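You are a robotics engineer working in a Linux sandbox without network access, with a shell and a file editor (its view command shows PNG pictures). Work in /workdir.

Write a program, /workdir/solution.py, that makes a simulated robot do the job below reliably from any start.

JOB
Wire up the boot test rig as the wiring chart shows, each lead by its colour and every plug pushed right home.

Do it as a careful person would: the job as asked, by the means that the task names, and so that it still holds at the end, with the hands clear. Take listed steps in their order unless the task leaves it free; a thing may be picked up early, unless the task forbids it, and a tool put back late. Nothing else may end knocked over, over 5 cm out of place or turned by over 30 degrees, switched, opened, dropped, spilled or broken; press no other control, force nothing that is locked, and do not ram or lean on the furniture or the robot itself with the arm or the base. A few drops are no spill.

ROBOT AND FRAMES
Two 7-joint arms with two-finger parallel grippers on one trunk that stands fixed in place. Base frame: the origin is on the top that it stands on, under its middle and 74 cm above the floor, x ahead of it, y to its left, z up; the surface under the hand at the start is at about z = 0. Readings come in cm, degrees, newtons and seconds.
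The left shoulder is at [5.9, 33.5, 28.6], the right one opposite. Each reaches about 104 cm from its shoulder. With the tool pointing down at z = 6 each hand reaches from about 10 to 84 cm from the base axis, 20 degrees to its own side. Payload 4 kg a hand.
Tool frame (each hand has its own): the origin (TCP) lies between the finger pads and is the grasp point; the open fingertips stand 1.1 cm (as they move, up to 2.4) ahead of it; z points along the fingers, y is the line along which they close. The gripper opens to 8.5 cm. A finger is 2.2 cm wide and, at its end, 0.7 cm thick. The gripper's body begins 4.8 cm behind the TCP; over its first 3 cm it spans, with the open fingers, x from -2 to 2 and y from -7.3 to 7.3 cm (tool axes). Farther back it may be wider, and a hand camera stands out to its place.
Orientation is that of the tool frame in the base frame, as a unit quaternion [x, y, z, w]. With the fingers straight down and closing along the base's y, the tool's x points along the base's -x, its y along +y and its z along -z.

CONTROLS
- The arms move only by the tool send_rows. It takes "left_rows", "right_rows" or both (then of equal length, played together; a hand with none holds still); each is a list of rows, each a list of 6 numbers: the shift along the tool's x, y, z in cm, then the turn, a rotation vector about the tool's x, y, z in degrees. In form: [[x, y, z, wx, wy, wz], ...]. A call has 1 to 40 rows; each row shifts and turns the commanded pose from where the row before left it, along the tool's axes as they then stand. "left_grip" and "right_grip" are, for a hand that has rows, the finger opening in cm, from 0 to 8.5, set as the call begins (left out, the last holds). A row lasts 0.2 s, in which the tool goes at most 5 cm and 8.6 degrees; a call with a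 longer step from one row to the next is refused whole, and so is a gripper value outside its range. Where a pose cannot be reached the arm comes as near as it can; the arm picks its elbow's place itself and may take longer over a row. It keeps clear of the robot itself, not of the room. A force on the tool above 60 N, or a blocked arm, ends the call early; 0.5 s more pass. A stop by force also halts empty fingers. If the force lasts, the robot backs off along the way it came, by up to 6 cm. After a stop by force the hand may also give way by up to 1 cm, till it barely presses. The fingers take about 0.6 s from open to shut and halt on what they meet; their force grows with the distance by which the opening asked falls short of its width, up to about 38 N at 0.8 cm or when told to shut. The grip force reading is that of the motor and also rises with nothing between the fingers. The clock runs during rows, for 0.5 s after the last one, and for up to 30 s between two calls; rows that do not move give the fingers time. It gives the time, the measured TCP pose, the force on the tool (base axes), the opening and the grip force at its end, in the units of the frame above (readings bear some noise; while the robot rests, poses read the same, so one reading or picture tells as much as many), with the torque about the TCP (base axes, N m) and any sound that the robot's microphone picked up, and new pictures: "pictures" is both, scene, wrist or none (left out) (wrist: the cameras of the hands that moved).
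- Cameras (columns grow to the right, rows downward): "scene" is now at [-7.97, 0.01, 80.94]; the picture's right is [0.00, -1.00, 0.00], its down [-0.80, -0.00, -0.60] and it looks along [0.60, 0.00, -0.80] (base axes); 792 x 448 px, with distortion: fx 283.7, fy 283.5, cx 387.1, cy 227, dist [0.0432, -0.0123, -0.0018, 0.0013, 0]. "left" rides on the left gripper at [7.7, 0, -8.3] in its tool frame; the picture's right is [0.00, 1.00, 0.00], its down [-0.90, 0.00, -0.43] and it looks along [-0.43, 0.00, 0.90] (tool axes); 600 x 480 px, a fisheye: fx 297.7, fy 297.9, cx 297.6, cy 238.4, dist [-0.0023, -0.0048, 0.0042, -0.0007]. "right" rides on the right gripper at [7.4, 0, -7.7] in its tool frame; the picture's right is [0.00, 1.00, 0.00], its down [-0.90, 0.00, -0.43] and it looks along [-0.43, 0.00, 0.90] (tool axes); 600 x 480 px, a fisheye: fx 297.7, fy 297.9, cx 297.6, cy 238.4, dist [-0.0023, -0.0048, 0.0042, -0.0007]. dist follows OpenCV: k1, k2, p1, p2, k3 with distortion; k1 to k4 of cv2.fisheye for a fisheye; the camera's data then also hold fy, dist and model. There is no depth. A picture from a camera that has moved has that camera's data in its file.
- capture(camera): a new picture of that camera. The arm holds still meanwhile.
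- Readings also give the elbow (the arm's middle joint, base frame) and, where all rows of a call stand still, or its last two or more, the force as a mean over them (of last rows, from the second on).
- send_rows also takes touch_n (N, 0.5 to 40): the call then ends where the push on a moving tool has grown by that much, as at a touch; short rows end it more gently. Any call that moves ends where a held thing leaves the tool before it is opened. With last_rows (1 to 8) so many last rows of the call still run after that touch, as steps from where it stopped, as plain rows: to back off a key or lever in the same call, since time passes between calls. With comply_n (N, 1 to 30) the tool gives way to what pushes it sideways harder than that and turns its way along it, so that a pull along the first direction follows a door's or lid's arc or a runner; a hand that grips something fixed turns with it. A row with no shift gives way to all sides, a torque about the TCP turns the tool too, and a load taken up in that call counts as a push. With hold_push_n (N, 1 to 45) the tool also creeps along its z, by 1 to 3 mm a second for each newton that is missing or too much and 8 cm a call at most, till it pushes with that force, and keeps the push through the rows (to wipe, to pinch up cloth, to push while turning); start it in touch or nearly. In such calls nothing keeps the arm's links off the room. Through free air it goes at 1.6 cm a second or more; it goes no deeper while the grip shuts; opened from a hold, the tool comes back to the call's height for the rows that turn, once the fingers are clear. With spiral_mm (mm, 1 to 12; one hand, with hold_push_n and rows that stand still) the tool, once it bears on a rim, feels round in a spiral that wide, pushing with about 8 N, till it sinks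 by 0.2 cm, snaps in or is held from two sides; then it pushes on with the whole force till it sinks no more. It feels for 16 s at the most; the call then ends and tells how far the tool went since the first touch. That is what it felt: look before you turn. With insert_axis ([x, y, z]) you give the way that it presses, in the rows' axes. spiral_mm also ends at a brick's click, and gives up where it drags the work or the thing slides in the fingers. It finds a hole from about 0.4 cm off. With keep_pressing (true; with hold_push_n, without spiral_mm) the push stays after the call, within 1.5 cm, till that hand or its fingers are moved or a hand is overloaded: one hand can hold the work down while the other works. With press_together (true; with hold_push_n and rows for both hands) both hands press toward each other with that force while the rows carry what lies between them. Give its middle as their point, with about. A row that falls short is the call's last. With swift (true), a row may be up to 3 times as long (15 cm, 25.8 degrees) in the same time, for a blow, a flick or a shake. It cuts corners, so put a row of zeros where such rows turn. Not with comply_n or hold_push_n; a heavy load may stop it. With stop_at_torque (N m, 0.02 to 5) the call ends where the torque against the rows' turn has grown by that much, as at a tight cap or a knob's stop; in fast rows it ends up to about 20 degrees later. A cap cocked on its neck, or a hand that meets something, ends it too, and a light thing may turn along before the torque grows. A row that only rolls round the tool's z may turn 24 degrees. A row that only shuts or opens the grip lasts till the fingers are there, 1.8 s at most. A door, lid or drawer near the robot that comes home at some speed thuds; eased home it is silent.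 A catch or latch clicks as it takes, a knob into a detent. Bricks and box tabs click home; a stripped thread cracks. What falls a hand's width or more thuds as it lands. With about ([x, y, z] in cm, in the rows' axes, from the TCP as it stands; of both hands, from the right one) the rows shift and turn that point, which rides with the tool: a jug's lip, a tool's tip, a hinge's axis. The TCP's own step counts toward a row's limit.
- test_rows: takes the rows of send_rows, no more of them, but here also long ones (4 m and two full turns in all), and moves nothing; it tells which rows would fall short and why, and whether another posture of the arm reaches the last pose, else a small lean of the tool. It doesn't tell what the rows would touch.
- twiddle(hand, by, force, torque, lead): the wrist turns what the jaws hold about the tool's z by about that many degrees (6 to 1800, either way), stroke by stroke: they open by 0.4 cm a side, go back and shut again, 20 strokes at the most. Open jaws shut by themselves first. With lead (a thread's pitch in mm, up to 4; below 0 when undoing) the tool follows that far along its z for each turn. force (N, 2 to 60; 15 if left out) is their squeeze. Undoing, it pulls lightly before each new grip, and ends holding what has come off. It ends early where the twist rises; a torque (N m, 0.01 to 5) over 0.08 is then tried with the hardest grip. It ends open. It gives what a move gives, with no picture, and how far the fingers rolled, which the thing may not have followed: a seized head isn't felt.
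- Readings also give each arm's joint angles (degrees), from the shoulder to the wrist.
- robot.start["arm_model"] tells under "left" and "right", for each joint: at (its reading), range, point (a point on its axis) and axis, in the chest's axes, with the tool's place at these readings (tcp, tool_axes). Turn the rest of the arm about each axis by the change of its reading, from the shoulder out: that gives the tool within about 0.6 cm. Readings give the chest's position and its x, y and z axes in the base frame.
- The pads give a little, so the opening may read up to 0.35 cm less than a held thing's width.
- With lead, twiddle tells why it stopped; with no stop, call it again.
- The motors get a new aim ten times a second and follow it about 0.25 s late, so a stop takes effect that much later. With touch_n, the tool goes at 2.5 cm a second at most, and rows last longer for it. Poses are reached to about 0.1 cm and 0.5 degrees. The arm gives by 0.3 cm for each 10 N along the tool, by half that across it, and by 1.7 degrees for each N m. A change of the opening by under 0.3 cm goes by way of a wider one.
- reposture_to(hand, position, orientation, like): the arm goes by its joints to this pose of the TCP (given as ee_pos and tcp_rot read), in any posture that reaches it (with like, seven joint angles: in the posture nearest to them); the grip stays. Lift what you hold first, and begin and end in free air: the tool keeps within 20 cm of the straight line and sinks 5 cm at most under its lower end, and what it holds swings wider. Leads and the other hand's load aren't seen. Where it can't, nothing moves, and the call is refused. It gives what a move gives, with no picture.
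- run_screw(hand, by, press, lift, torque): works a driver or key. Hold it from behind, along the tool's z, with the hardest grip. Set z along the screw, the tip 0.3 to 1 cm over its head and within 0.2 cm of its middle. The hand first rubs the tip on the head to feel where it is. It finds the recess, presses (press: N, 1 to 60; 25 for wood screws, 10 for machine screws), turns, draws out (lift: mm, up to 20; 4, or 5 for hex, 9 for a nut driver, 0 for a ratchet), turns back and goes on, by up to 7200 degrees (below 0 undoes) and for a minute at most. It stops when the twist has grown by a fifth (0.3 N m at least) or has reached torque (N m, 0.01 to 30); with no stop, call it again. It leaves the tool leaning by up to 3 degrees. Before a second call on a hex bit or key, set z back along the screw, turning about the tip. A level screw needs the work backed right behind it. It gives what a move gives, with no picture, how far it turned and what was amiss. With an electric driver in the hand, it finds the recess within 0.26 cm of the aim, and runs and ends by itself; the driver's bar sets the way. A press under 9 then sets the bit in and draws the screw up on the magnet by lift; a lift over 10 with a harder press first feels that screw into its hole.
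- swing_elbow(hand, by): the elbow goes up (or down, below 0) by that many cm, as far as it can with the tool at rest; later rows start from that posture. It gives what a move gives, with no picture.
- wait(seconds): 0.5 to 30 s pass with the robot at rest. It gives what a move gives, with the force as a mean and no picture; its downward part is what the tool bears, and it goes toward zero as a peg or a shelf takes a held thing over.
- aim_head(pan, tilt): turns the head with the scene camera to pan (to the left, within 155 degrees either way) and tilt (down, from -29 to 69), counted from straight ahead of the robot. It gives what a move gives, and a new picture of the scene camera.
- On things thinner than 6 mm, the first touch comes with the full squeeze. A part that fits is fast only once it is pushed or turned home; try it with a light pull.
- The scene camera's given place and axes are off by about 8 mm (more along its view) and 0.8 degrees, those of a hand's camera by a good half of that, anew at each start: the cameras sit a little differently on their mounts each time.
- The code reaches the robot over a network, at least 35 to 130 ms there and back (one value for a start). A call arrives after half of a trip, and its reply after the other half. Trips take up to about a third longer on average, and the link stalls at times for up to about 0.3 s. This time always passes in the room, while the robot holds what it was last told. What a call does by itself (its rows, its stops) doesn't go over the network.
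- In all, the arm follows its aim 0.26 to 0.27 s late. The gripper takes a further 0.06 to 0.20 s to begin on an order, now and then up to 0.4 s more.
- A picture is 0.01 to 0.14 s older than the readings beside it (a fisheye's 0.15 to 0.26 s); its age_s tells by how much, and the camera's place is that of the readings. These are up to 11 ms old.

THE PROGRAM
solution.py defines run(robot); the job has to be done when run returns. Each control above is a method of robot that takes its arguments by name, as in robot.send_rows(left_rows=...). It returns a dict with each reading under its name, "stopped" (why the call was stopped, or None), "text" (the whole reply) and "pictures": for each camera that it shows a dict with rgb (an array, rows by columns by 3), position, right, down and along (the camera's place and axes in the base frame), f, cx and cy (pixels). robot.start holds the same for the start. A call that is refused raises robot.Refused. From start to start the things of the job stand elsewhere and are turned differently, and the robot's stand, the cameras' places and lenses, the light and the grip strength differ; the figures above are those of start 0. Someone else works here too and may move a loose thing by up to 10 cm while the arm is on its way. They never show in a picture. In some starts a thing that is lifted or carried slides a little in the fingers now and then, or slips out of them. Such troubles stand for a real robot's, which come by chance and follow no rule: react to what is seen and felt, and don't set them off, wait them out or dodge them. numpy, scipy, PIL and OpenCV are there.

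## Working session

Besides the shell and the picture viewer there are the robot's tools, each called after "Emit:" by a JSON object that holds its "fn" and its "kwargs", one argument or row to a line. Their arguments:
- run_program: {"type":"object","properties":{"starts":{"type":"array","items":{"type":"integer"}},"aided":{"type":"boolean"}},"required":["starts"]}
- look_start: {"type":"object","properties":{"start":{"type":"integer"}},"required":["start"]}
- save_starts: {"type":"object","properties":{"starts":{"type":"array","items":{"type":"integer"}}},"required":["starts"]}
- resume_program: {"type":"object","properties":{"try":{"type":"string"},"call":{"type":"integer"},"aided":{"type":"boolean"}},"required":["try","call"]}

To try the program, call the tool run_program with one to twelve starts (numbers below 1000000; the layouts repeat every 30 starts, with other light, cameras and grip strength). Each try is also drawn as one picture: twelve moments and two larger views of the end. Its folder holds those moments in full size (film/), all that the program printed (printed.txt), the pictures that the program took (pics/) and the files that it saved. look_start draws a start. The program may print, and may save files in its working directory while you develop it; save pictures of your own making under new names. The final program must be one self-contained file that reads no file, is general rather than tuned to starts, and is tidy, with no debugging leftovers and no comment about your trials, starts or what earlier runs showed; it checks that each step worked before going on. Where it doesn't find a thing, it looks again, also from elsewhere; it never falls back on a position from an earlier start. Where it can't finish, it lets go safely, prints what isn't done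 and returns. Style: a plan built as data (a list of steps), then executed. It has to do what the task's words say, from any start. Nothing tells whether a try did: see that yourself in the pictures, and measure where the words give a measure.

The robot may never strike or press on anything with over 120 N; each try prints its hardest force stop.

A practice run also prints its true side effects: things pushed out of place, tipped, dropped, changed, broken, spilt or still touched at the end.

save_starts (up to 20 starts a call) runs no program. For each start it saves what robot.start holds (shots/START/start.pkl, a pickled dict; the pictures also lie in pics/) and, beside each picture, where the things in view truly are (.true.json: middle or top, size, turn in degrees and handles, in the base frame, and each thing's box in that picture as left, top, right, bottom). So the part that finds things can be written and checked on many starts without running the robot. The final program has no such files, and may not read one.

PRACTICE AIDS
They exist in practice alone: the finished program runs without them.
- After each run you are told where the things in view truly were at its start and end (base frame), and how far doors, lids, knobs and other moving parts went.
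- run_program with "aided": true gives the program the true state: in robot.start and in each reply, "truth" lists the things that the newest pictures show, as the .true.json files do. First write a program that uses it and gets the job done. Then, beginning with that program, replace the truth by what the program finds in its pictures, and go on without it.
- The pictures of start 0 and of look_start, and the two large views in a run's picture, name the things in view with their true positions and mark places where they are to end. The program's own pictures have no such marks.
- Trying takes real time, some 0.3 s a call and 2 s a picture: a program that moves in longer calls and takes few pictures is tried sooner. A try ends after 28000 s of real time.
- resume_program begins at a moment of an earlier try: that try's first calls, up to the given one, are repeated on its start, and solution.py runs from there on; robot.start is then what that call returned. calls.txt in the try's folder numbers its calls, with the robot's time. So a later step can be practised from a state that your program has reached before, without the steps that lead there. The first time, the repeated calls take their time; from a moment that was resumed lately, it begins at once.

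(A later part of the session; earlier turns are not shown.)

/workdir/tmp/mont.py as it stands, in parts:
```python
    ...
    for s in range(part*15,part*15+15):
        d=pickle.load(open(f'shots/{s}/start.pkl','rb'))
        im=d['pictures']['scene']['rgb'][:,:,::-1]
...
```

View /workdir/tmp/m0.png

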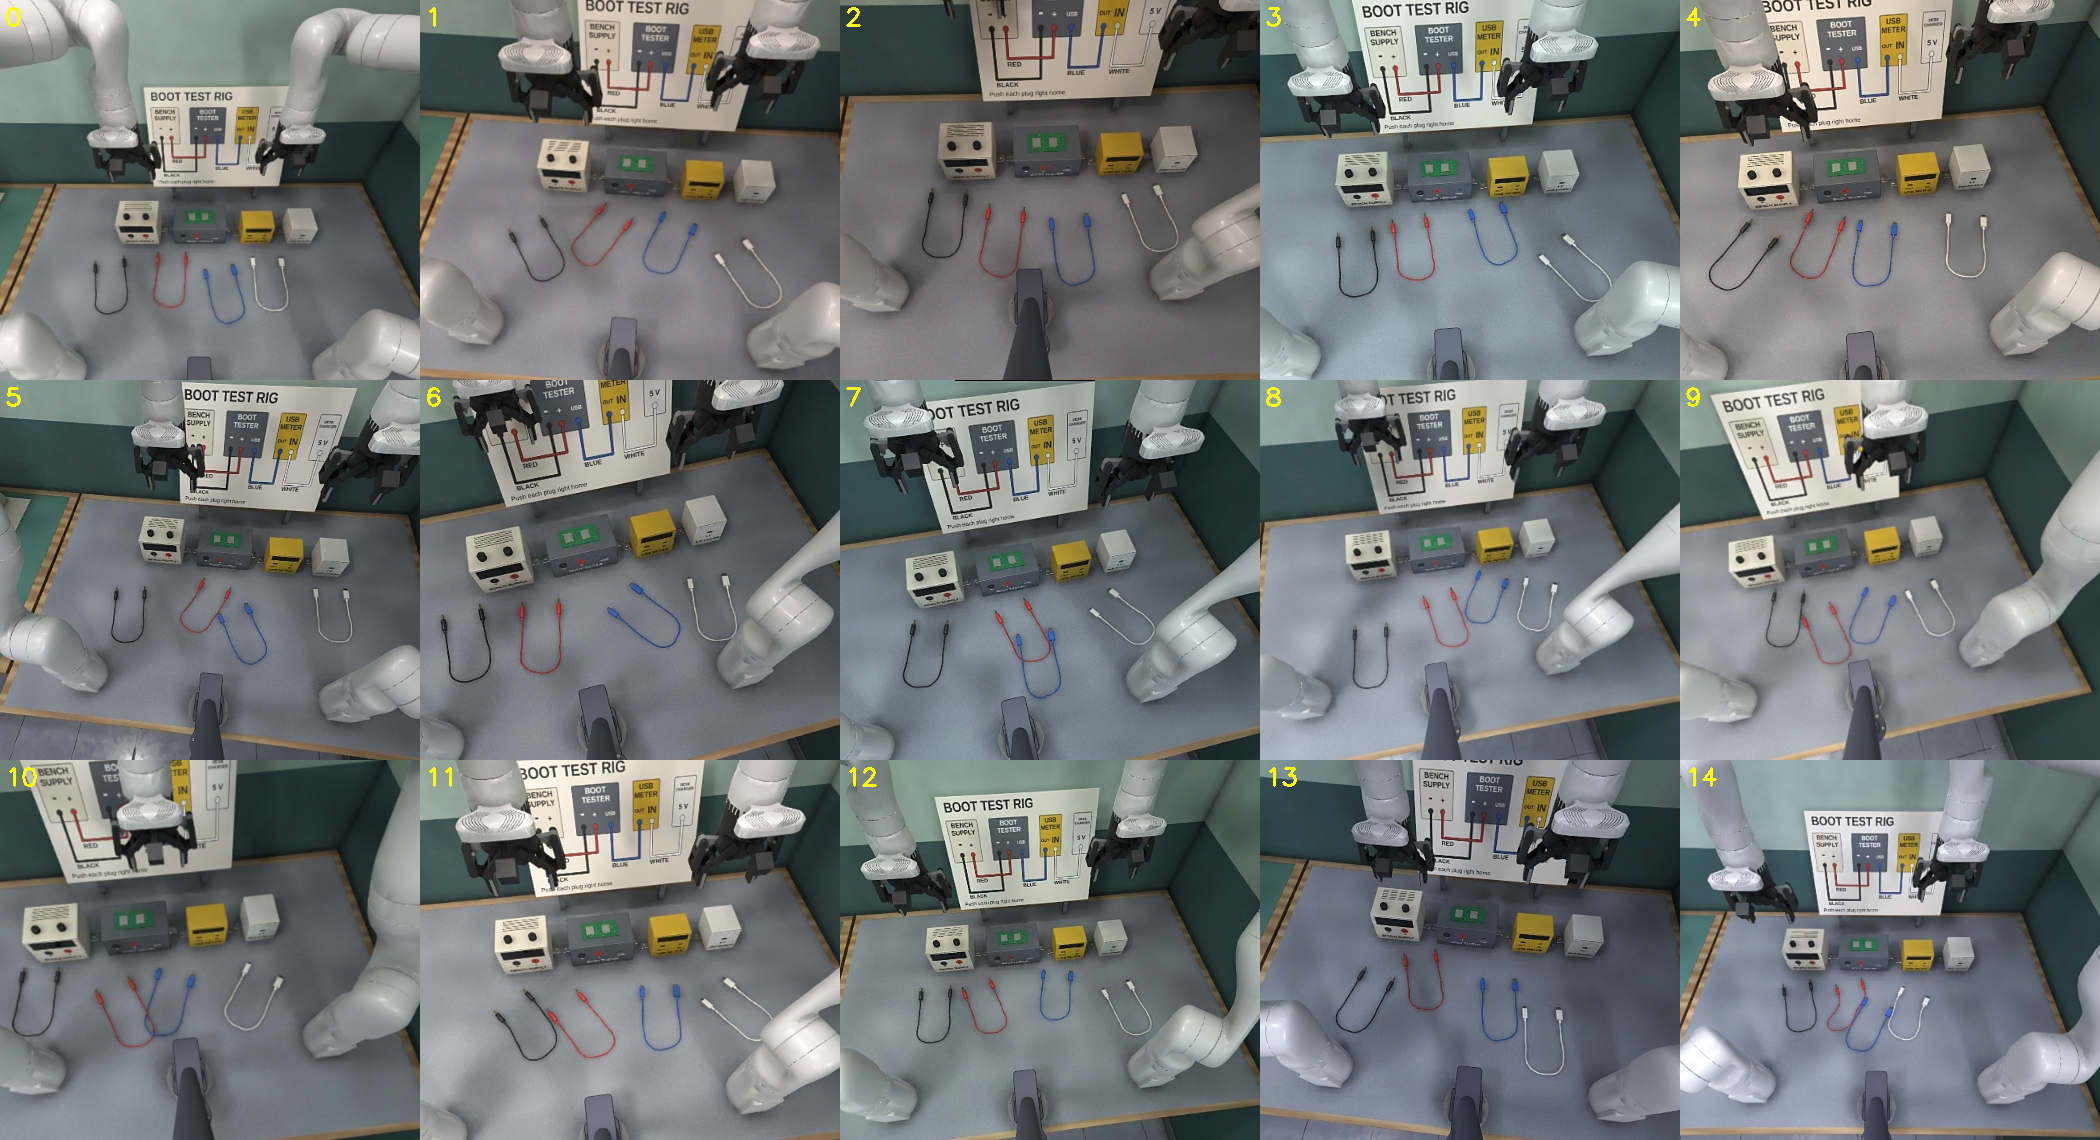

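View /workdir/tmp/m1.png

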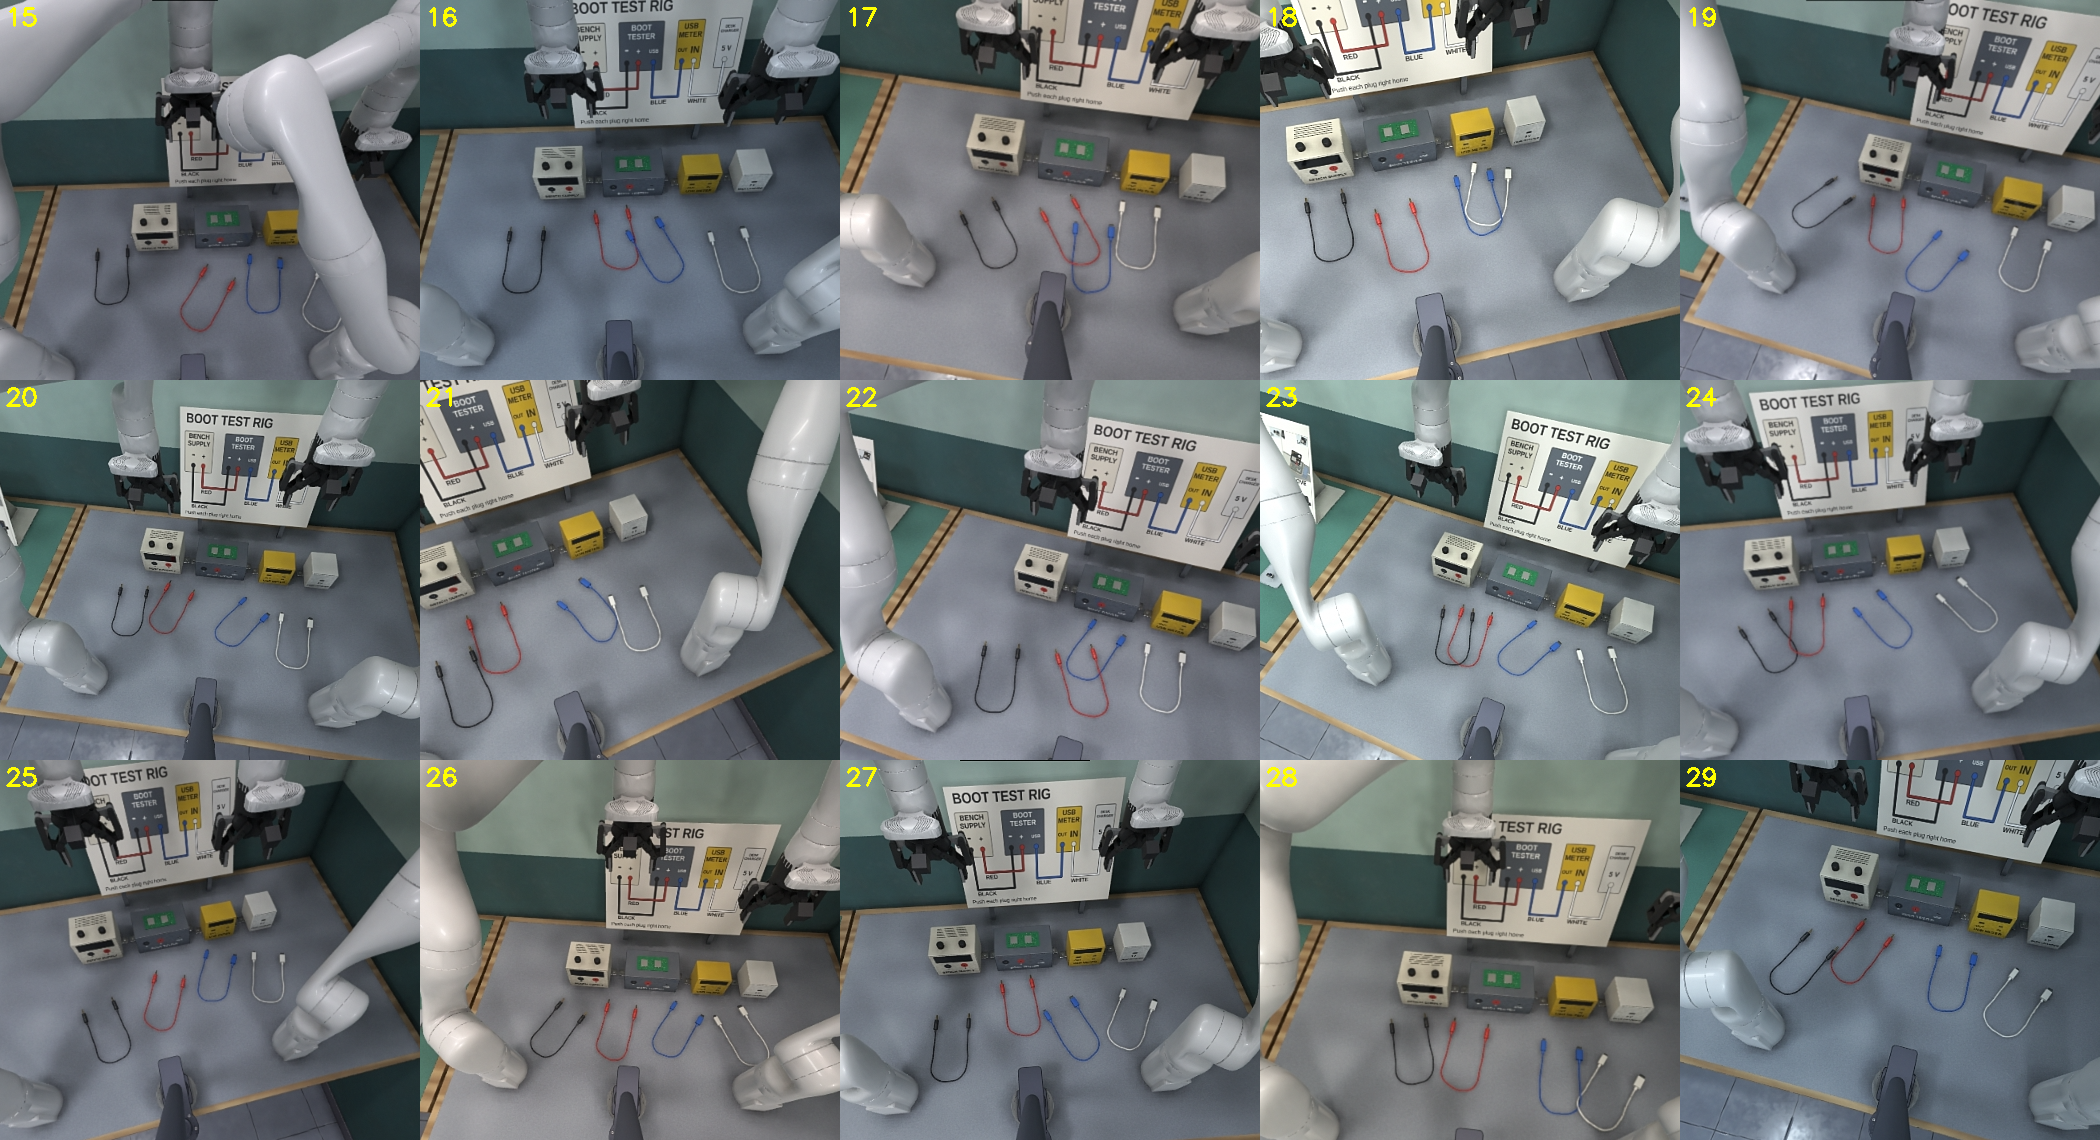

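```bash
cd /workdir; cat > lib0.py <<'E'
import numpy as np, cv2, pickle
from scipy.spatial.transform import Rotation as Rot

def tool_rot(yaw=0., pitch=0., roll=0.):
    """fingers down; pitch leans the fingers forward"""
    R0=np.diag([-1.,1.,-1.])
    return Rot.from_euler('ZYX',[yaw,-pitch,roll],degrees=True).as_matrix()@R0

class Bot:
    def __init__(s,robot):
        s.r=robot; s.last=robot.start; s.n=0
    def pose(s,h):
        return np.array(s.last[h+'_ee_pos']),Rot.from_quat(s.last[h+'_tcp_rot']).as_matrix()
    def rows(s,h,p,R,step=4.,turn=7.,n=None):
        p0,R0=s.pose(h)
        if R is None: R=R0
        p=np.array(p,float)
        rv=Rot.from_matrix(R0.T@R).as_rotvec()
        if n is None: n=int(max(1,np.ceil(np.linalg.norm(p-p0)/step),np.ceil(np.degrees(np.linalg.norm(rv))/turn)))
        out=[]
        for i in range(n):
            Ri=R0@Rot.from_rotvec(rv*i/n).as_matrix()
            out.append([*map(float,Ri.T@(p-p0)/n),*map(float,np.degrees(rv)/n)])
        return out
    def go(s,h,p,R=None,grip=None,pic=None,step=4.,n=None,still=0,**kw):
        a={h+'_rows':s.rows(h,p,R,step,n=n)+[[0.]*6]*still}
        if grip is not None: a[h+'_grip']=grip
        if pic: a['pictures']=pic
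        s.last=s.r.send_rows(**a,**kw)
        s.log(h,p,R)
        return s.last
    def log(s,h,p=None,R=None):
        L=s.last; q,Q=s.pose(h)
        e='' if R is None else np.degrees(Rot.from_matrix(Q@R.T).as_rotvec()).round(2)
        print(f"t={L['time']} {h} at {q} err {None if p is None else (q-p).round(2)} {e} F={L[h+'_force']} T={L[h+'_torque']} w={L[h+'_grip_width']} g={L[h+'_grasp_force']} j={L[h+'_joint angles']} stop={L['stopped']}")
    def snap(s,cam,name=None):
        r=s.r.capture(camera=cam)
        s.n+=1
        p=r['pictures'][cam]
        pickle.dump(dict(pic=p,read={k:v for k,v in r.items() if k!='pictures'},last={k:v for k,v in s.last.items() if k!='pictures'}),open(f'snap_{s.n:03d}_{name or cam}.pkl','wb'))
        return p
E
cat > main.py <<'E'
def run(robot):
    b=Bot(robot)
    b.go('right',[35,-35,30],tool_rot())
    b.go('left',[35,35,30],tool_rot())
    r=robot.aim_head(pan=0,tilt=45); print(r['text'])
    b.go('left',[38,20,15],tool_rot()); b.snap('left')
    print(b.last['text'])
    b.go('left',[42,18,6],tool_rot(0,30)); b.snap('left')
    b.go('left',[42,0,6],tool_rot(0,30)); b.snap('left')
    b.go('left',[44,0,5],tool_rot(0,45)); b.snap('left')
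    b.go('left',[36,13,3.5],tool_rot(0,0)); b.snap('left')
    b.go('left',[35,35,30],tool_rot())
    b.go('right',[38,-20,15],tool_rot()); b.snap('right')
    b.go('right',[42,-16,6],tool_rot(0,30)); b.snap('right')
    b.go('right',[42,-28,6],tool_rot(0,30)); b.snap('right')
    b.go('right',[44,-16,5],tool_rot(0,45)); b.snap('right')
    b.go('right',[36,-22,3.5],tool_rot(0,0)); b.snap('right')
    b.go('right',[31,-7,3.5],tool_rot(0,0)); b.snap('right')
    b.go('right',[45,-8,25],tool_rot(0,60)); b.snap('right')
E
cat lib0.py main.py > solution.py
```

```text
(no output)
```

Emit:
{"fn": "run_program", "kwargs": {
  "starts": [0],
  "aided": true
}}

```text
start 0: the program ran to its end; ended at 34 s after 28 calls; force stops 0; side effects: none; picture: runs/004_start0/film.png
truly, at the start (base frame, cm): black lead middle [27.0, 26.0, 0.2]; black banana plug middle [35.9, 32.7, 0.6], turned -77.0 degrees; black banana plug middle [37.9, 23.9, 0.6], turned -77.0 degrees; red lead middle [28.9, 8.7, 0.2]; red banana plug middle [39.1, 13.1, 0.6], turned -90.0 degrees; red banana plug middle [39.0, 4.1, 0.6], turned -90.0 degrees; blue lead middle [24.3, -8.3, 0.2]; blue slim usb plug middle [33.2, -2.3, 0.4], turned -81.0 degrees; blue wide usb plug middle [34.8, -11.2, 0.5], turned -81.0 degrees; white lead middle [27.9, -21.7, 0.2]; white slim usb plug middle [37.7, -17.5, 0.4], turned -92.0 degrees; white wide usb plug middle [37.6, -26.5, 0.5], turned -92.0 degrees
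truly, at the end (base frame, cm): black lead middle [27.0, 26.0, 0.2]; black banana plug middle [35.9, 32.7, 0.6], turned -77.0 degrees; black banana plug middle [37.9, 23.9, 0.6], turned -77.0 degrees; red lead middle [28.9, 8.7, 0.2]; red banana plug middle [39.1, 13.1, 0.6], turned -90.0 degrees; red banana plug middle [39.0, 4.1, 0.6], turned -90.0 degrees; blue lead middle [24.3, -8.3, 0.2]; blue slim usb plug middle [33.2, -2.3, 0.4], turned -81.0 degrees; blue wide usb plug middle [34.8, -11.2, 0.5], turned -81.0 degrees; white lead middle [27.9, -21.7, 0.2]; white slim usb plug middle [37.7, -17.5, 0.4], turned -92.0 degrees; white wide usb plug middle [37.6, -26.5, 0.5], turned -92.0 degrees
87, 70.32]
left joints allow a turn about the tool's z of: [100.0, -360.0]
chest position: [-0.01, -0.01, 28.57]
chest axes: [[1.0, -0.0001, 0.0], [0.0001, 1.0, 0.0], [0.0, 0.0, 1.0]]
head pan, tilt: [0.1, 44.9]
t=10.7 left at [42.26 18.26  5.9 ] err [ 0.26  0.26 -0.1 ] [0.22 0.09 0.06] F=[1.0, 0.2, 0.1] T=[0.0, -0.02, -0.02] w=8.51 g=0.0 j=[15.2, 36.2, -27.0, 141.3, 121.1, 38.0, 26.3] stop=None
t=12.5 left at [41.67  0.08  6.28] err [-0.33  0.08  0.28] [0.11 0.09 0.03] F=[0.6, 0.1, -0.3] T=[-0.02, 0.0, 0.01] w=8.51 g=0.0 j=[38.2, 42.2, -28.8, 117.1, 85.2, 44.0, 46.9] stop=None
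t=13.8 left at [43.48 -0.13  4.92] err [-0.52 -0.13 -0.08] [-0.15 -0.13  0.06] F=[-14.0, 2.8, 5.9] T=[0.08, -0.08, 0.25] w=8.55 g=1.2 j=[48.7, 49.4, -22.4, 121.7, 104.8, 57.1, 20.7] stop=None
t=16.0 left at [36.84 13.04  3.36] err [ 0.84  0.04 -0.14] [-0.34 -0.34 -0.46] F=[0.8, 0.5, 0.5] T=[0.01, 0.01, -0.02] w=8.51 g=0.1 j=[-0.3, 46.4, -48.5, 120.5, 57.5, 39.9, 92.7] stop=None
t=18.5 left at [34.94 34.53 30.28] err [-0.06 -0.47  0.28] [0.   0.   0.23] F=[0.1, -0.6, -0.1] T=[-0.02, 0.02, -0.01] w=8.51 g=0.1 j=[-77.0, 27.1, -102.4, 107.3, 26.8, 80.2, 148.0] stop=None
t=20.4 right at [ 37.93 -20.05  14.82] err [-0.07 -0.05 -0.18] [0. 0. 0.] F=[0.3, -0.2, 0.4] T=[0.0, 0.0, -0.01] w=8.52 g=0.2 j=[-18.5, 28.4, -55.1, 117.5, 30.7, 49.7, 125.8] stop=None
t=23.1 right at [ 41.93 -15.99   6.08] err [-0.07  0.01  0.08] [ 0.11 -0.02  0.03] F=[-1.2, -0.4, 0.0] T=[0.01, 0.03, 0.01] w=8.52 g=0.0 j=[22.0, 35.2, -23.3, 139.5, 117.5, 35.8, 25.9] stop=None
t=27.1 right at [ 42.36 -23.96   6.23] err [0.36 4.04 0.23] [-0.47  0.09 -0.01] F=[0.0, 0.4, -0.8] T=[0.02, 0.0, 0.02] w=8.52 g=0.0 j=[-23.3, 73.9, -85.9, 145.3, 109.1, 91.0, 56.3] stop=None
t=27.9 right at [ 42.93 -21.99   6.  ] err [-1.07 -5.99  1.  ] [-0.53 12.73 -0.22] F=[-0.1, 0.8, 0.4] T=[0.0, 0.01, 0.01] w=8.52 g=0.1 j=[-17.8, 77.6, -86.2, 144.8, 111.4, 97.7, 52.9] stop=None
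t=29.6 right at [ 35.94 -21.98   3.38] err [-0.06  0.02 -0.12] [ 0.23 -0.11 -0.11] F=[-0.3, -0.7, 0.1] T=[-0.03, 0.01, 0.04] w=8.52 g=0.2 j=[-26.7, 82.3, -93.6, 128.8, 81.9, 87.8, 77.7] stop=None
t=31.1 right at [30.95 -7.28  3.51] err [-0.05 -0.28  0.01] [-0.11 -0.23 -0.23] F=[0.6, -0.7, -0.7] T=[0.0, 0.02, 0.02] w=8.52 g=0.0 j=[0.4, 80.3, -90.7, 121.5, 81.5, 85.7, 58.2] stop=None
t=33.5 right at [44.61 -7.76 25.11] err [-0.39  0.24  0.11] [-0.17  0.16  0.3 ] F=[0.4, -0.6, 0.7] T=[0.03, 0.03, -0.02] w=8.52 g=0.0 j=[13.6, 44.1, -76.7, 132.5, 100.5, 97.6, 38.7] stop=None
```

```bash
cd /workdir; ls runs/004_start0 runs/004_start0/pics; head -40 runs/004_start0/printed.txt; cat runs/004_start0/calls.txt; cat > tmp/mp.py <<'E'
import sys,cv2,numpy as np,glob
def mont(files,out,cols=3,scale=1):
    ims=[cv2.imread(f) for f in files]
    h=max(i.shape[0] for i in ims);w=max(i.shape[1] for i in ims)
    T=[]
    for f,i in zip(files,ims):
        t=np.zeros((h,w,3),np.uint8);t[:i.shape[0],:i.shape[1]]=i
        t=cv2.resize(t,None,fx=scale,fy=scale,interpolation=cv2.INTER_AREA if scale<1 else cv2.INTER_CUBIC)
        cv2.putText(t,f.split('/')[-1],(5,15),0,0.5,(0,255,255),1);T.append(t)
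    while len(T)%cols:T.append(np.zeros_like(T[0]))
    cv2.imwrite(out,np.vstack([np.hstack(T[i:i+cols]) for i in range(0,len(T),cols)]))
if __name__=='__main__':
    mont(sys.argv[4:],sys.argv[1],int(sys.argv[2]),float(sys.argv[3]))
E
python3 tmp/mp.py tmp/a.png 3 1 $(ls runs/004_start0/pics/*left.png | tail -5) $(ls runs/004_start0/pics/*right.png | tail -7)
```

```text
runs/004_start0:
calls.txt
film
film.png
pics
printed.txt
snap_001_left.pkl
snap_002_left.pkl
snap_003_left.pkl
snap_004_left.pkl
snap_005_left.pkl
snap_006_right.pkl
snap_007_right.pkl
snap_008_right.pkl
snap_009_right.pkl
snap_010_right.pkl
snap_011_right.pkl
snap_012_right.pkl
solution.py

runs/004_start0/pics:
000_left.json
000_left.png
000_right.json
000_right.png
000_scene.json
000_scene.png
003_scene.json
003_scene.png
005_left.json
005_left.png
007_left.json
007_left.png
010_left.json
010_left.png
012_left.json
012_left.png
014_left.json
014_left.png
018_right.json
018_right.png
020_right.json
020_right.png
023_right.json
023_right.png
025_right.json
025_right.png
027_right.json
027_right.png
029_right.json
029_right.png
032_right.json
032_right.png
t=2.0 right at [ 35.23 -34.9   30.05] err [0.23 0.1  0.05] [ 0.   -0.11  0.  ] F=[-0.3, 0.6, -0.5] T=[-0.03, 0.01, -0.01] w=8.52 g=0.1 j=[-85.0, 7.3, -86.9, 107.3, 7.6, 72.3, 175.8] stop=None
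t=4.9 left at [35.01 35.13 29.85] err [ 0.01  0.13 -0.15] [0. 0. 0.] F=[-0.3, -0.1, -0.1] T=[0.01, -0.01, 0.03] w=8.51 g=0.1 j=[-85.8, 8.1, -88.1, 107.7, 8.5, 72.1, 175.1] stop=None
time: 6.0
left_ee_pos: [35.01, 35.12, 29.86]
left_tcp_rot: [0.0, 1.0, 0.0, 0.0]
left_force: [0.2, 0.2, -0.4]
left_torque: [0.0, -0.02, -0.04]
left_grip_width: 8.51
left_grasp_force: 0.0
left_joint angles: [-85.6, 8.1, -88.0, 107.7, 8.5, 72.2, 175.0]
left_elbow: [5.21, 38.18, 70.1]
right_ee_pos: [35.23, -34.89, 30.07]
right_tcp_rot: [0.0, 1.0, 0.0, 0.001]
right_force: [1.1, 0.2, -0.7]
right_torque: [-0.01, -0.01, 0.0]
right_grip_width: 8.52
right_grasp_force: 0.1
right_joint angles: [-84.6, 7.4, -86.6, 107.2, 7.7, 72.4, 175.7]
right_elbow: [5.22, -37.87, 70.32]
chest position: [-0.01, -0.01, 28.57]
chest axes: [[1.0, 0.0, 0.0], [0.0, 1.0, 0.0], [0.0, 0.0, 1.0]]
head pan, tilt: [0.1, 44.9]
t=8.0 left at [37.82 19.65 15.13] err [-0.18 -0.35  0.13] [0.11 0.11 0.  ] F=[-0.3, -0.4, 0.2] T=[-0.01, -0.01, -0.02] w=8.51 g=0.0 j=[-19.4, 29.2, -57.8, 117.0, 32.1, 51.2, 123.7] stop=None
time: 8.0
left_ee_pos: [37.82, 19.65, 15.13]
left_tcp_rot: [0.0, 1.0, 0.001, -0.001]
left_force: [-0.3, -0.4, 0.2]
left_torque: [-0.01, -0.01, -0.02]
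left_grip_width: 8.51
left_grasp_force: 0.0
left_joint angles: [-19.4, 29.2, -57.8, 117.0, 32.1, 51.2, 123.7]
left_elbow: [25.0, 40.68, 65.4]
right_ee_pos: [35.23, -34.89, 30.07]
right_tcp_rot: [0.0, 1.0, 0.0, 0.001]
right_force: [0.7, 0.0, 1.0]
right_torque: [-0.03, 0.0, -0.01]
right_grip_width: 8.52
right_grasp_force: 0.1
right_joint angles: [-84.6, 7.4, -86.6, 107.2, 7.7, 72.4, 175.7]
right_elbow: [5.22, -37.87, 70.32]
1 2.0 s send_rows
2 4.9 s send_rows
3 6.0 s aim_head
4 8.0 s send_rows
5 8.1 s capture
6 10.7 s send_rows
7 10.8 s capture
8 12.5 s send_rows
9 12.6 s capture
10 13.8 s send_rows
11 13.8 s capture
12 16.0 s send_rows
13 16.1 s capture
14 18.5 s send_rows
15 20.4 s send_rows
16 20.5 s capture
17 23.1 s send_rows
18 23.1 s capture
19 27.1 s send_rows
20 27.1 s capture
21 27.9 s send_rows
22 28.0 s capture
23 29.6 s send_rows
24 29.7 s capture
25 31.1 s send_rows
26 31.1 s capture
27 33.5 s send_rows
28 33.6 s capture
```

View /workdir/tmp/a.png

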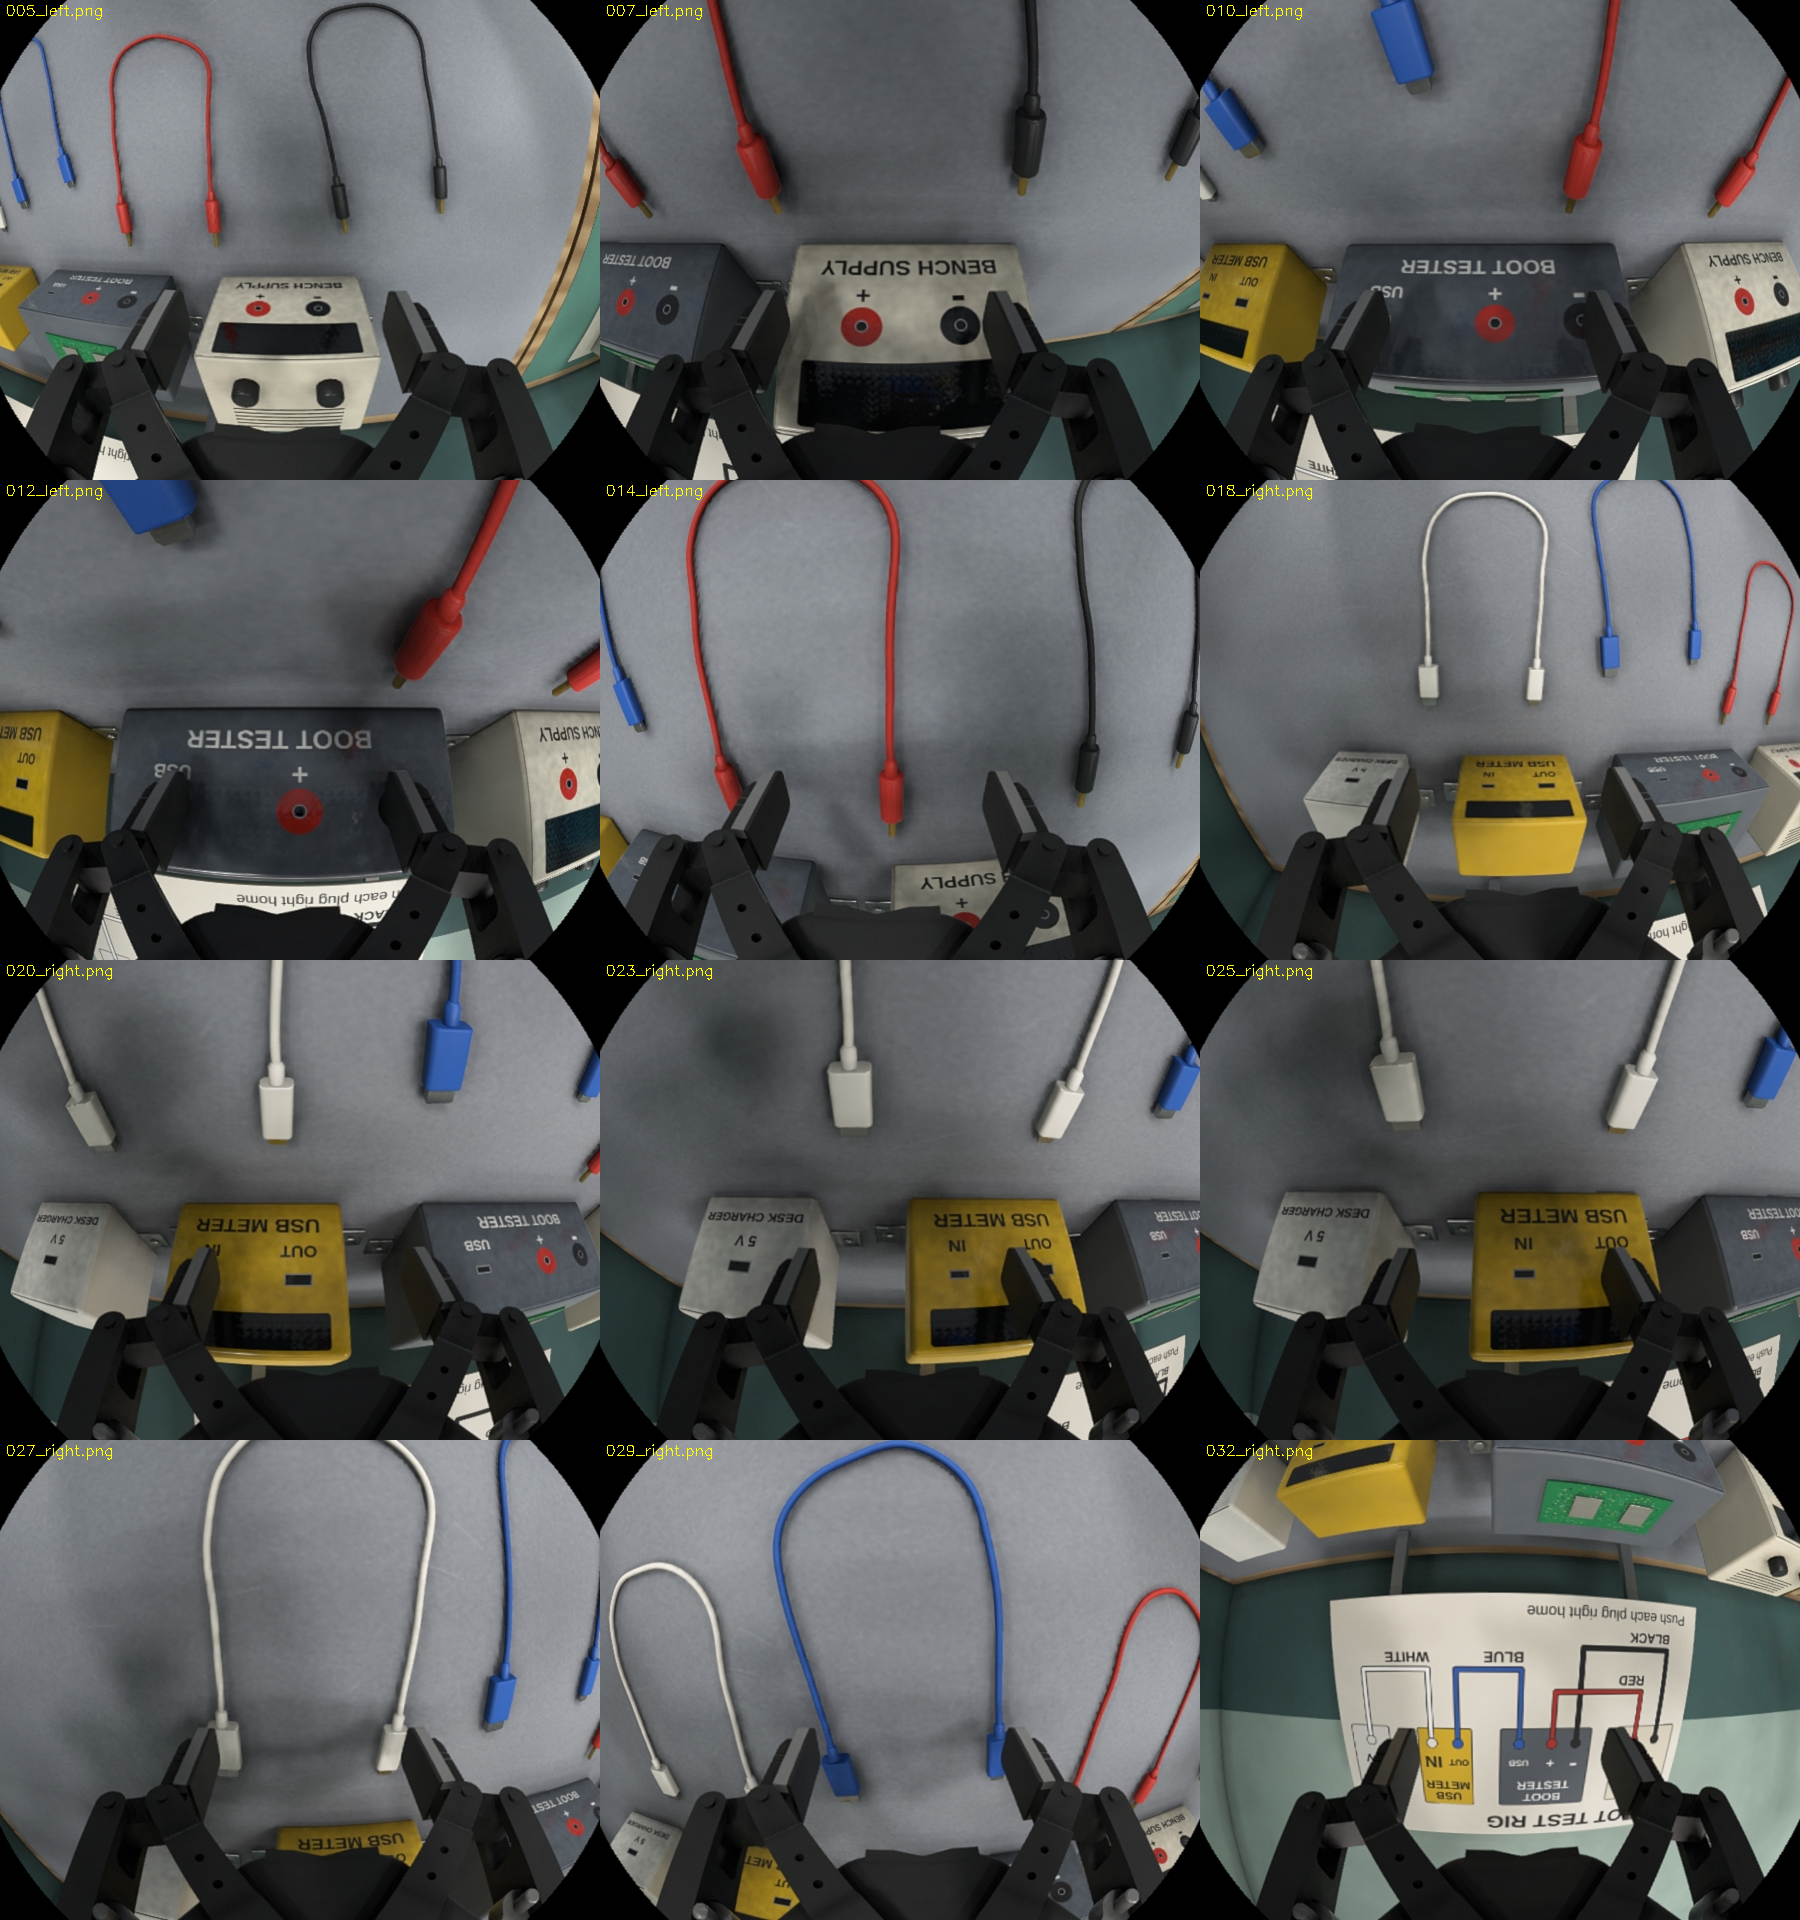

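```bash
cd /workdir; cat > tmp/cam.py <<'E'
import numpy as np,cv2,pickle,json,glob
class Cam:
    def __init__(s,p):
        s.p=p; s.o=np.array(p['position'],float); s.R=np.array([p['right'],p['down'],p['along']],float).T
        u,_,vt=np.linalg.svd(s.R); s.R=u@vt
        s.f=np.array([p['f'],p.get('fy',p['f'])]); s.c=np.array([p['cx'],p['cy']]); s.k=np.array(p['dist'],float); s.fish=p['model']=='fisheye'
        s.rgb=p.get('rgb')
    def proj(s,P):
        q=(np.asarray(P,float)-s.o)@s.R
        if s.fish:
            r=np.hypot(q[...,0],q[...,1])+1e-12; t=np.arctan2(r,q[...,2]); k=s.k
            d=t*(1+k[0]*t**2+k[1]*t**4+k[2]*t**6+k[3]*t**8)
            return q[...,:2]*(d/r)[...,None]*s.f+s.c
        x=q[...,0]/q[...,2];y=q[...,1]/q[...,2];r2=x*x+y*y;k=s.k
        g=1+k[0]*r2+k[1]*r2**2+k[4]*r2**3
        return np.stack([x*g+2*k[2]*x*y+k[3]*(r2+2*x*x),y*g+k[2]*(r2+2*y*y)+2*k[3]*x*y],-1)*s.f+s.c
    def ray(s,uv):
        m=(np.asarray(uv,float)-s.c)/s.f
        if s.fish:
            d=np.linalg.norm(m,axis=-1)+1e-12;t=d.copy();k=s.k
            for _ in range(8): t=d/(1+k[0]*t**2+k[1]*t**4+k[2]*t**6+k[3]*t**8)
            q=np.concatenate([m*(np.sin(t)/d)[...,None],np.cos(t)[...,None]],-1)
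        else:
            n=cv2.undistortPoints(m.reshape(-1,1,2),np.eye(3),s.k).reshape(m.shape)
            q=np.concatenate([n,np.ones(n.shape[:-1]+(1,))],-1); q/=np.linalg.norm(q,axis=-1,keepdims=True)
        return q@s.R.T
    def hit(s,uv,axis,val):
        d=s.ray(uv); return s.o+d*((val-s.o[axis])/d[...,axis])[...,None]
    def rect(s,o,du,dv,w,h):
        P=np.array(o)+np.arange(w)[None,:,None]*np.array(du)+np.arange(h)[:,None,None]*np.array(dv)
        uv=s.proj(P).astype(np.float32)
        return cv2.remap(s.rgb,uv[...,0],uv[...,1],cv2.INTER_CUBIC)
def load(f):
    if f.endswith('.png'):
        p=json.load(open(f[:-4]+'.json')); p['rgb']=cv2.imread(f)[:,:,::-1].copy(); return Cam(p)
    d=pickle.load(open(f,'rb')); c=Cam(d['pic']); c.d=d; return c
def tri(cs,uvs):
    A=np.zeros((3,3));b=np.zeros(3)
    for c,uv in zip(cs,uvs):
        d=c.ray(np.array(uv,float));M=np.eye(3)-np.outer(d,d);A+=M;b+=M@c.o
    P=np.linalg.solve(A,b)
    return P,[(c.proj(P)-uv).round(1) for c,uv in zip(cs,uvs)]
E
cat > tmp/t1.py <<'E'
import sys; sys.path.insert(0,'tmp')
from cam import *
C=[load(f) for f in sorted(glob.glob('runs/004_start0/snap*.pkl'))]
print(tri([C[0],C[1],C[2],C[3]],[(258,308),(261,326),(544,301),(568,303)]))
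print(tri([C[0],C[1],C[2],C[3]],[(318,308),(360,325),(581,293)][:3]))
print(tri([C[0],C[1],C[2],C[3]],[(90,298),(24,302),(294,323),(299,331)]))
print(tri([C[5],C[6],C[7]],[(346,305),(298,319),(447,309)]))
print(tri([C[5],C[6],C[7],C[8]],[(151,299),(50,299),(138,306),(107,301)]))
for c in C: print(c.d['read'].keys(), c.p['age_s']); break
print(C[0].d['read']['truth'][1])
E
python3 tmp/t1.py
python3 - <<'E'
import cv2,numpy as np
d='/workdir/runs/004_start0/pics/'
def cr(f,x,y,r=60,s=4):
    i=cv2.imread(d+f); i=cv2.copyMakeBorder(i,r,r,r,r,0); return cv2.resize(i[y:y+2*r,x:x+2*r],None,fx=s,fy=s,interpolation=cv2.INTER_CUBIC)
T=[cr('007_left.png',261,326),cr('007_left.png',360,325),cr('010_left.png',294,323),cr('010_left.png',380,320),cr('020_right.png',298,319),cr('020_right.png',484,305),cr('023_right.png',138,306),cr('023_right.png',360,314),
cr('014_left.png',290,310),cr('007_left.png',428,140),cr('020_right.png',445,95),cr('020_right.png',277,140)]
cv2.imwrite('/workdir/tmp/a.png',np.vstack([np.hstack(T[i:i+4]) for i in (0,4,8)]))
E
```

```text
(array([45.2084879 , 16.44666459,  4.83801409]), [array([-0.1,  1.1]), array([-0.9, -1.8]), array([0.4, 1.1]), array([ 0.7, -1.1])])
(array([45.18833752, 21.26351548,  4.77805204]), [array([0. , 0.7]), array([-0.7, -3.1]), array([0.7, 1.3])])
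(array([45.04985116, -0.08642903,  5.0144251 ]), [array([-0.1, -0.4]), array([ 0.6, -0.7]), array([-0.2,  1.2]), array([-0.1,  0.4])])
(array([ 45.18293827, -16.1725148 ,   4.36216598]), [array([0.7, 2.4]), array([-4.8, -1.1]), array([ 3.7, -2.5])])
(array([ 45.22763365, -32.03576307,   4.35820396]), [array([3.7, 4.3]), array([-5. , -0.7]), array([ 1.9, -1.7]), array([-2.8, -2.5])])
dict_keys(['stopped', 'text', 'taken', 'truth']) 0.196
{'name': 'black banana plug', 'centre': [35.9, 32.7, 0.6], 'size': [1.2, 1.2, 5.2], 'yaw': -77.0, 'tilt': 90, 'foot_top_z': [0.0, 1.2]}
```

View /workdir/tmp/a.png

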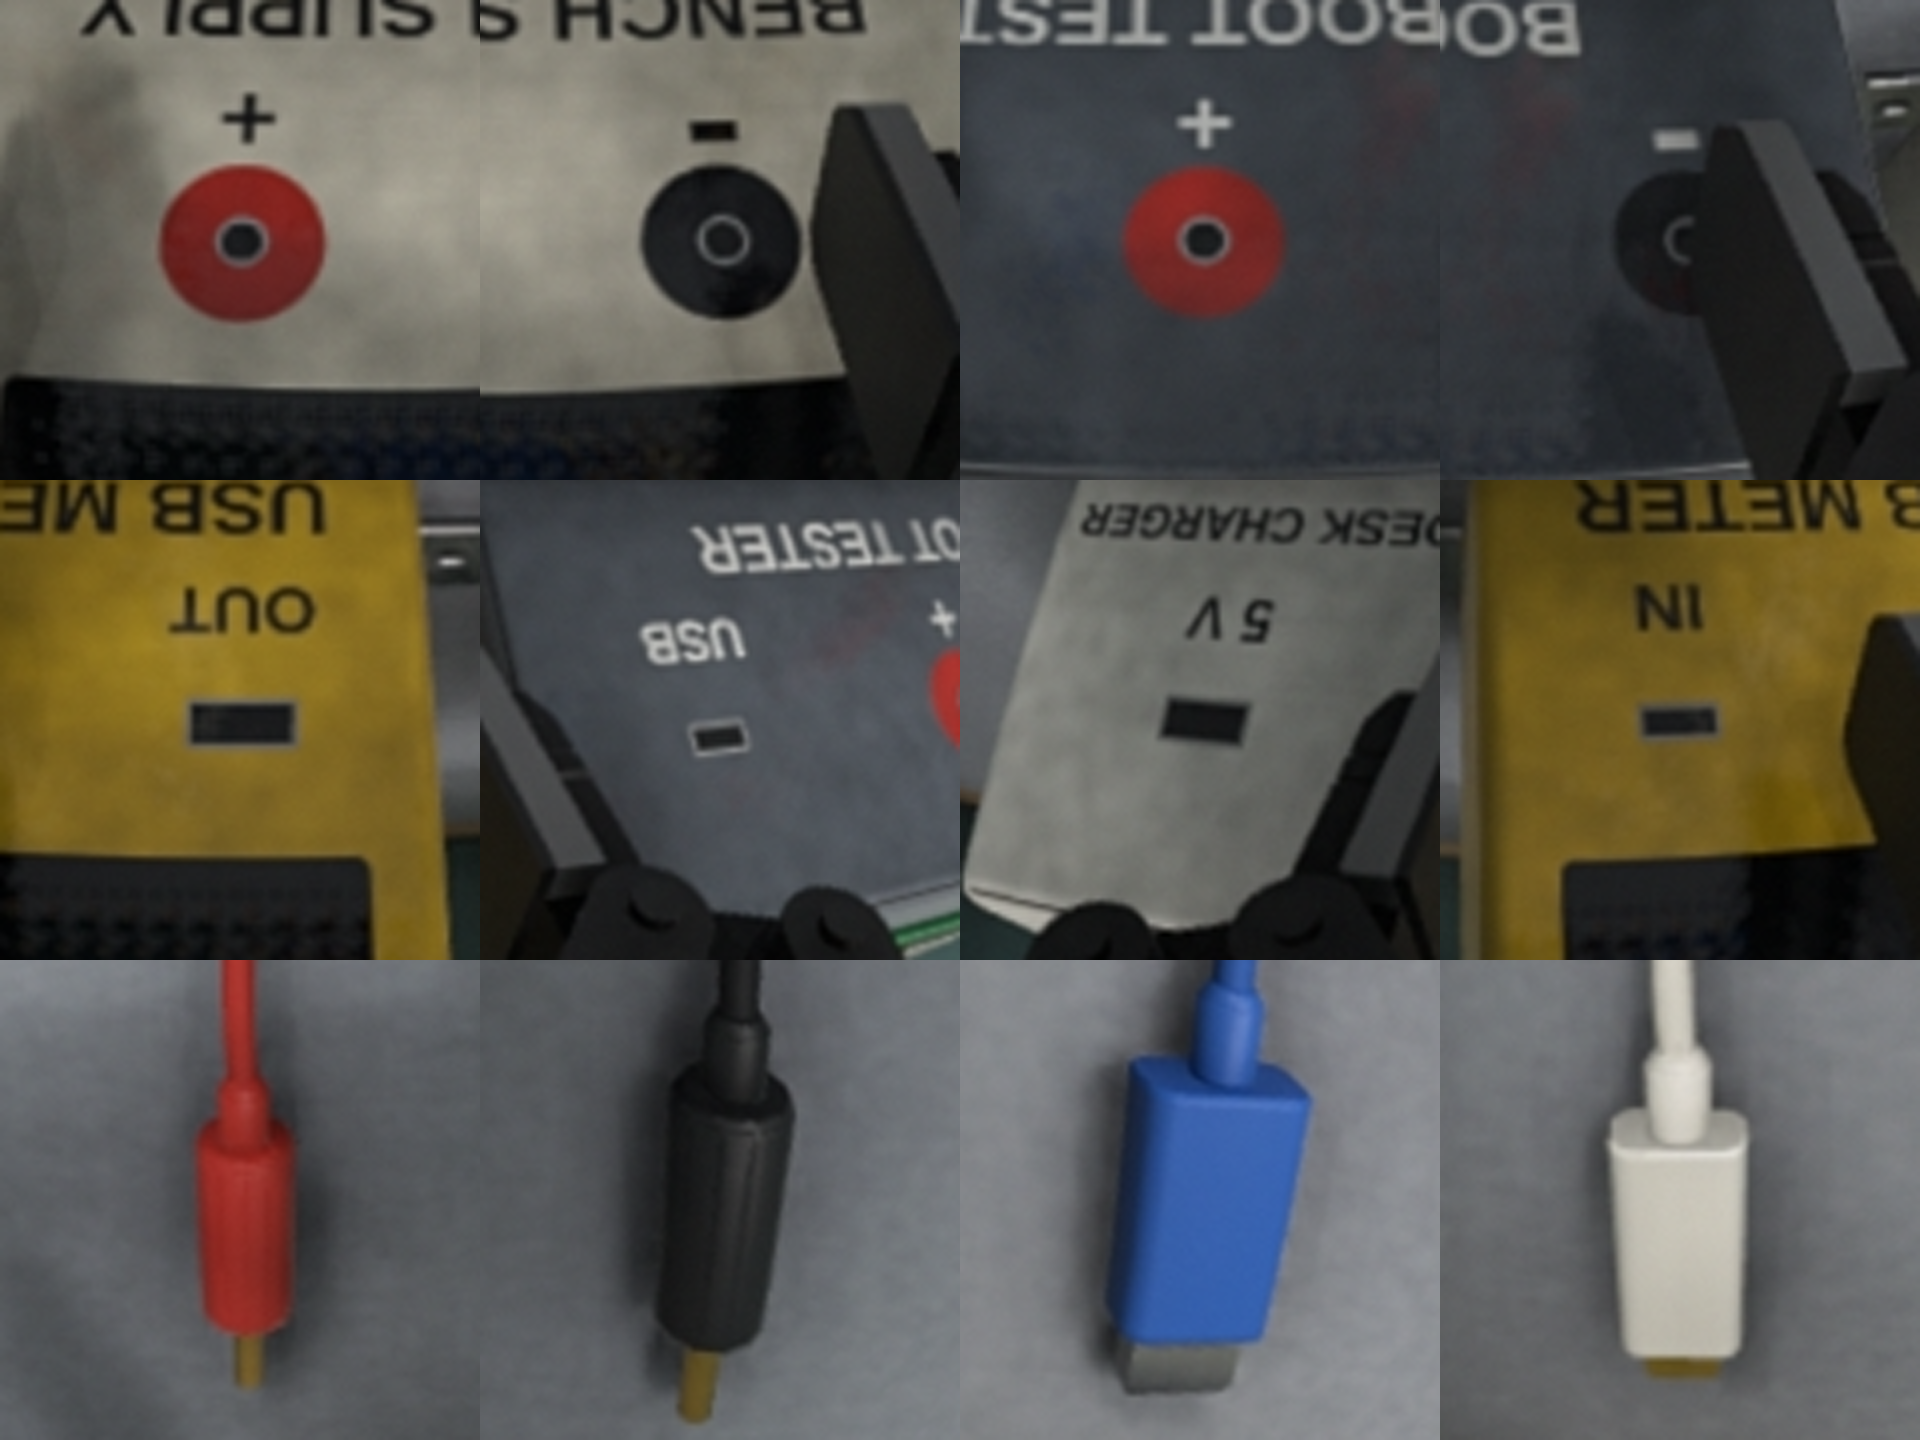

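```bash
cd /workdir; cat > tmp/t2.py <<'E'
import sys; sys.path.insert(0,'tmp')
from cam import *
T=[]
for s in range(30):
    c=Cam(pickle.load(open(f'shots/{s}/start.pkl','rb'))['pictures']['scene'])
    k=6
    im=c.rect([70,45,0],[0,-1/k,0],[-1/k,0,0],100*k,32*k)[:,:,::-1].copy()
    for x in (40,45,50): cv2.line(im,(0,(70-x)*k),(12,(70-x)*k),(0,255,255),1); cv2.line(im,(100*k-12,(70-x)*k),(100*k,(70-x)*k),(0,255,255),1)
    for y in range(-50,45,10): cv2.line(im,((45-y)*k,0),((45-y)*k,8 if y else 20),(0,255,255),1)
    im[25*k,::4]=(0,255,255)
    cv2.putText(im,str(s),(5,25),0,0.8,(0,255,255),2);T.append(im)
cv2.imwrite('tmp/a.png',np.vstack([np.hstack(T[i:i+3]) for i in range(0,30,3)]))
E
python3 tmp/t2.py
```

```text
(no output)
```

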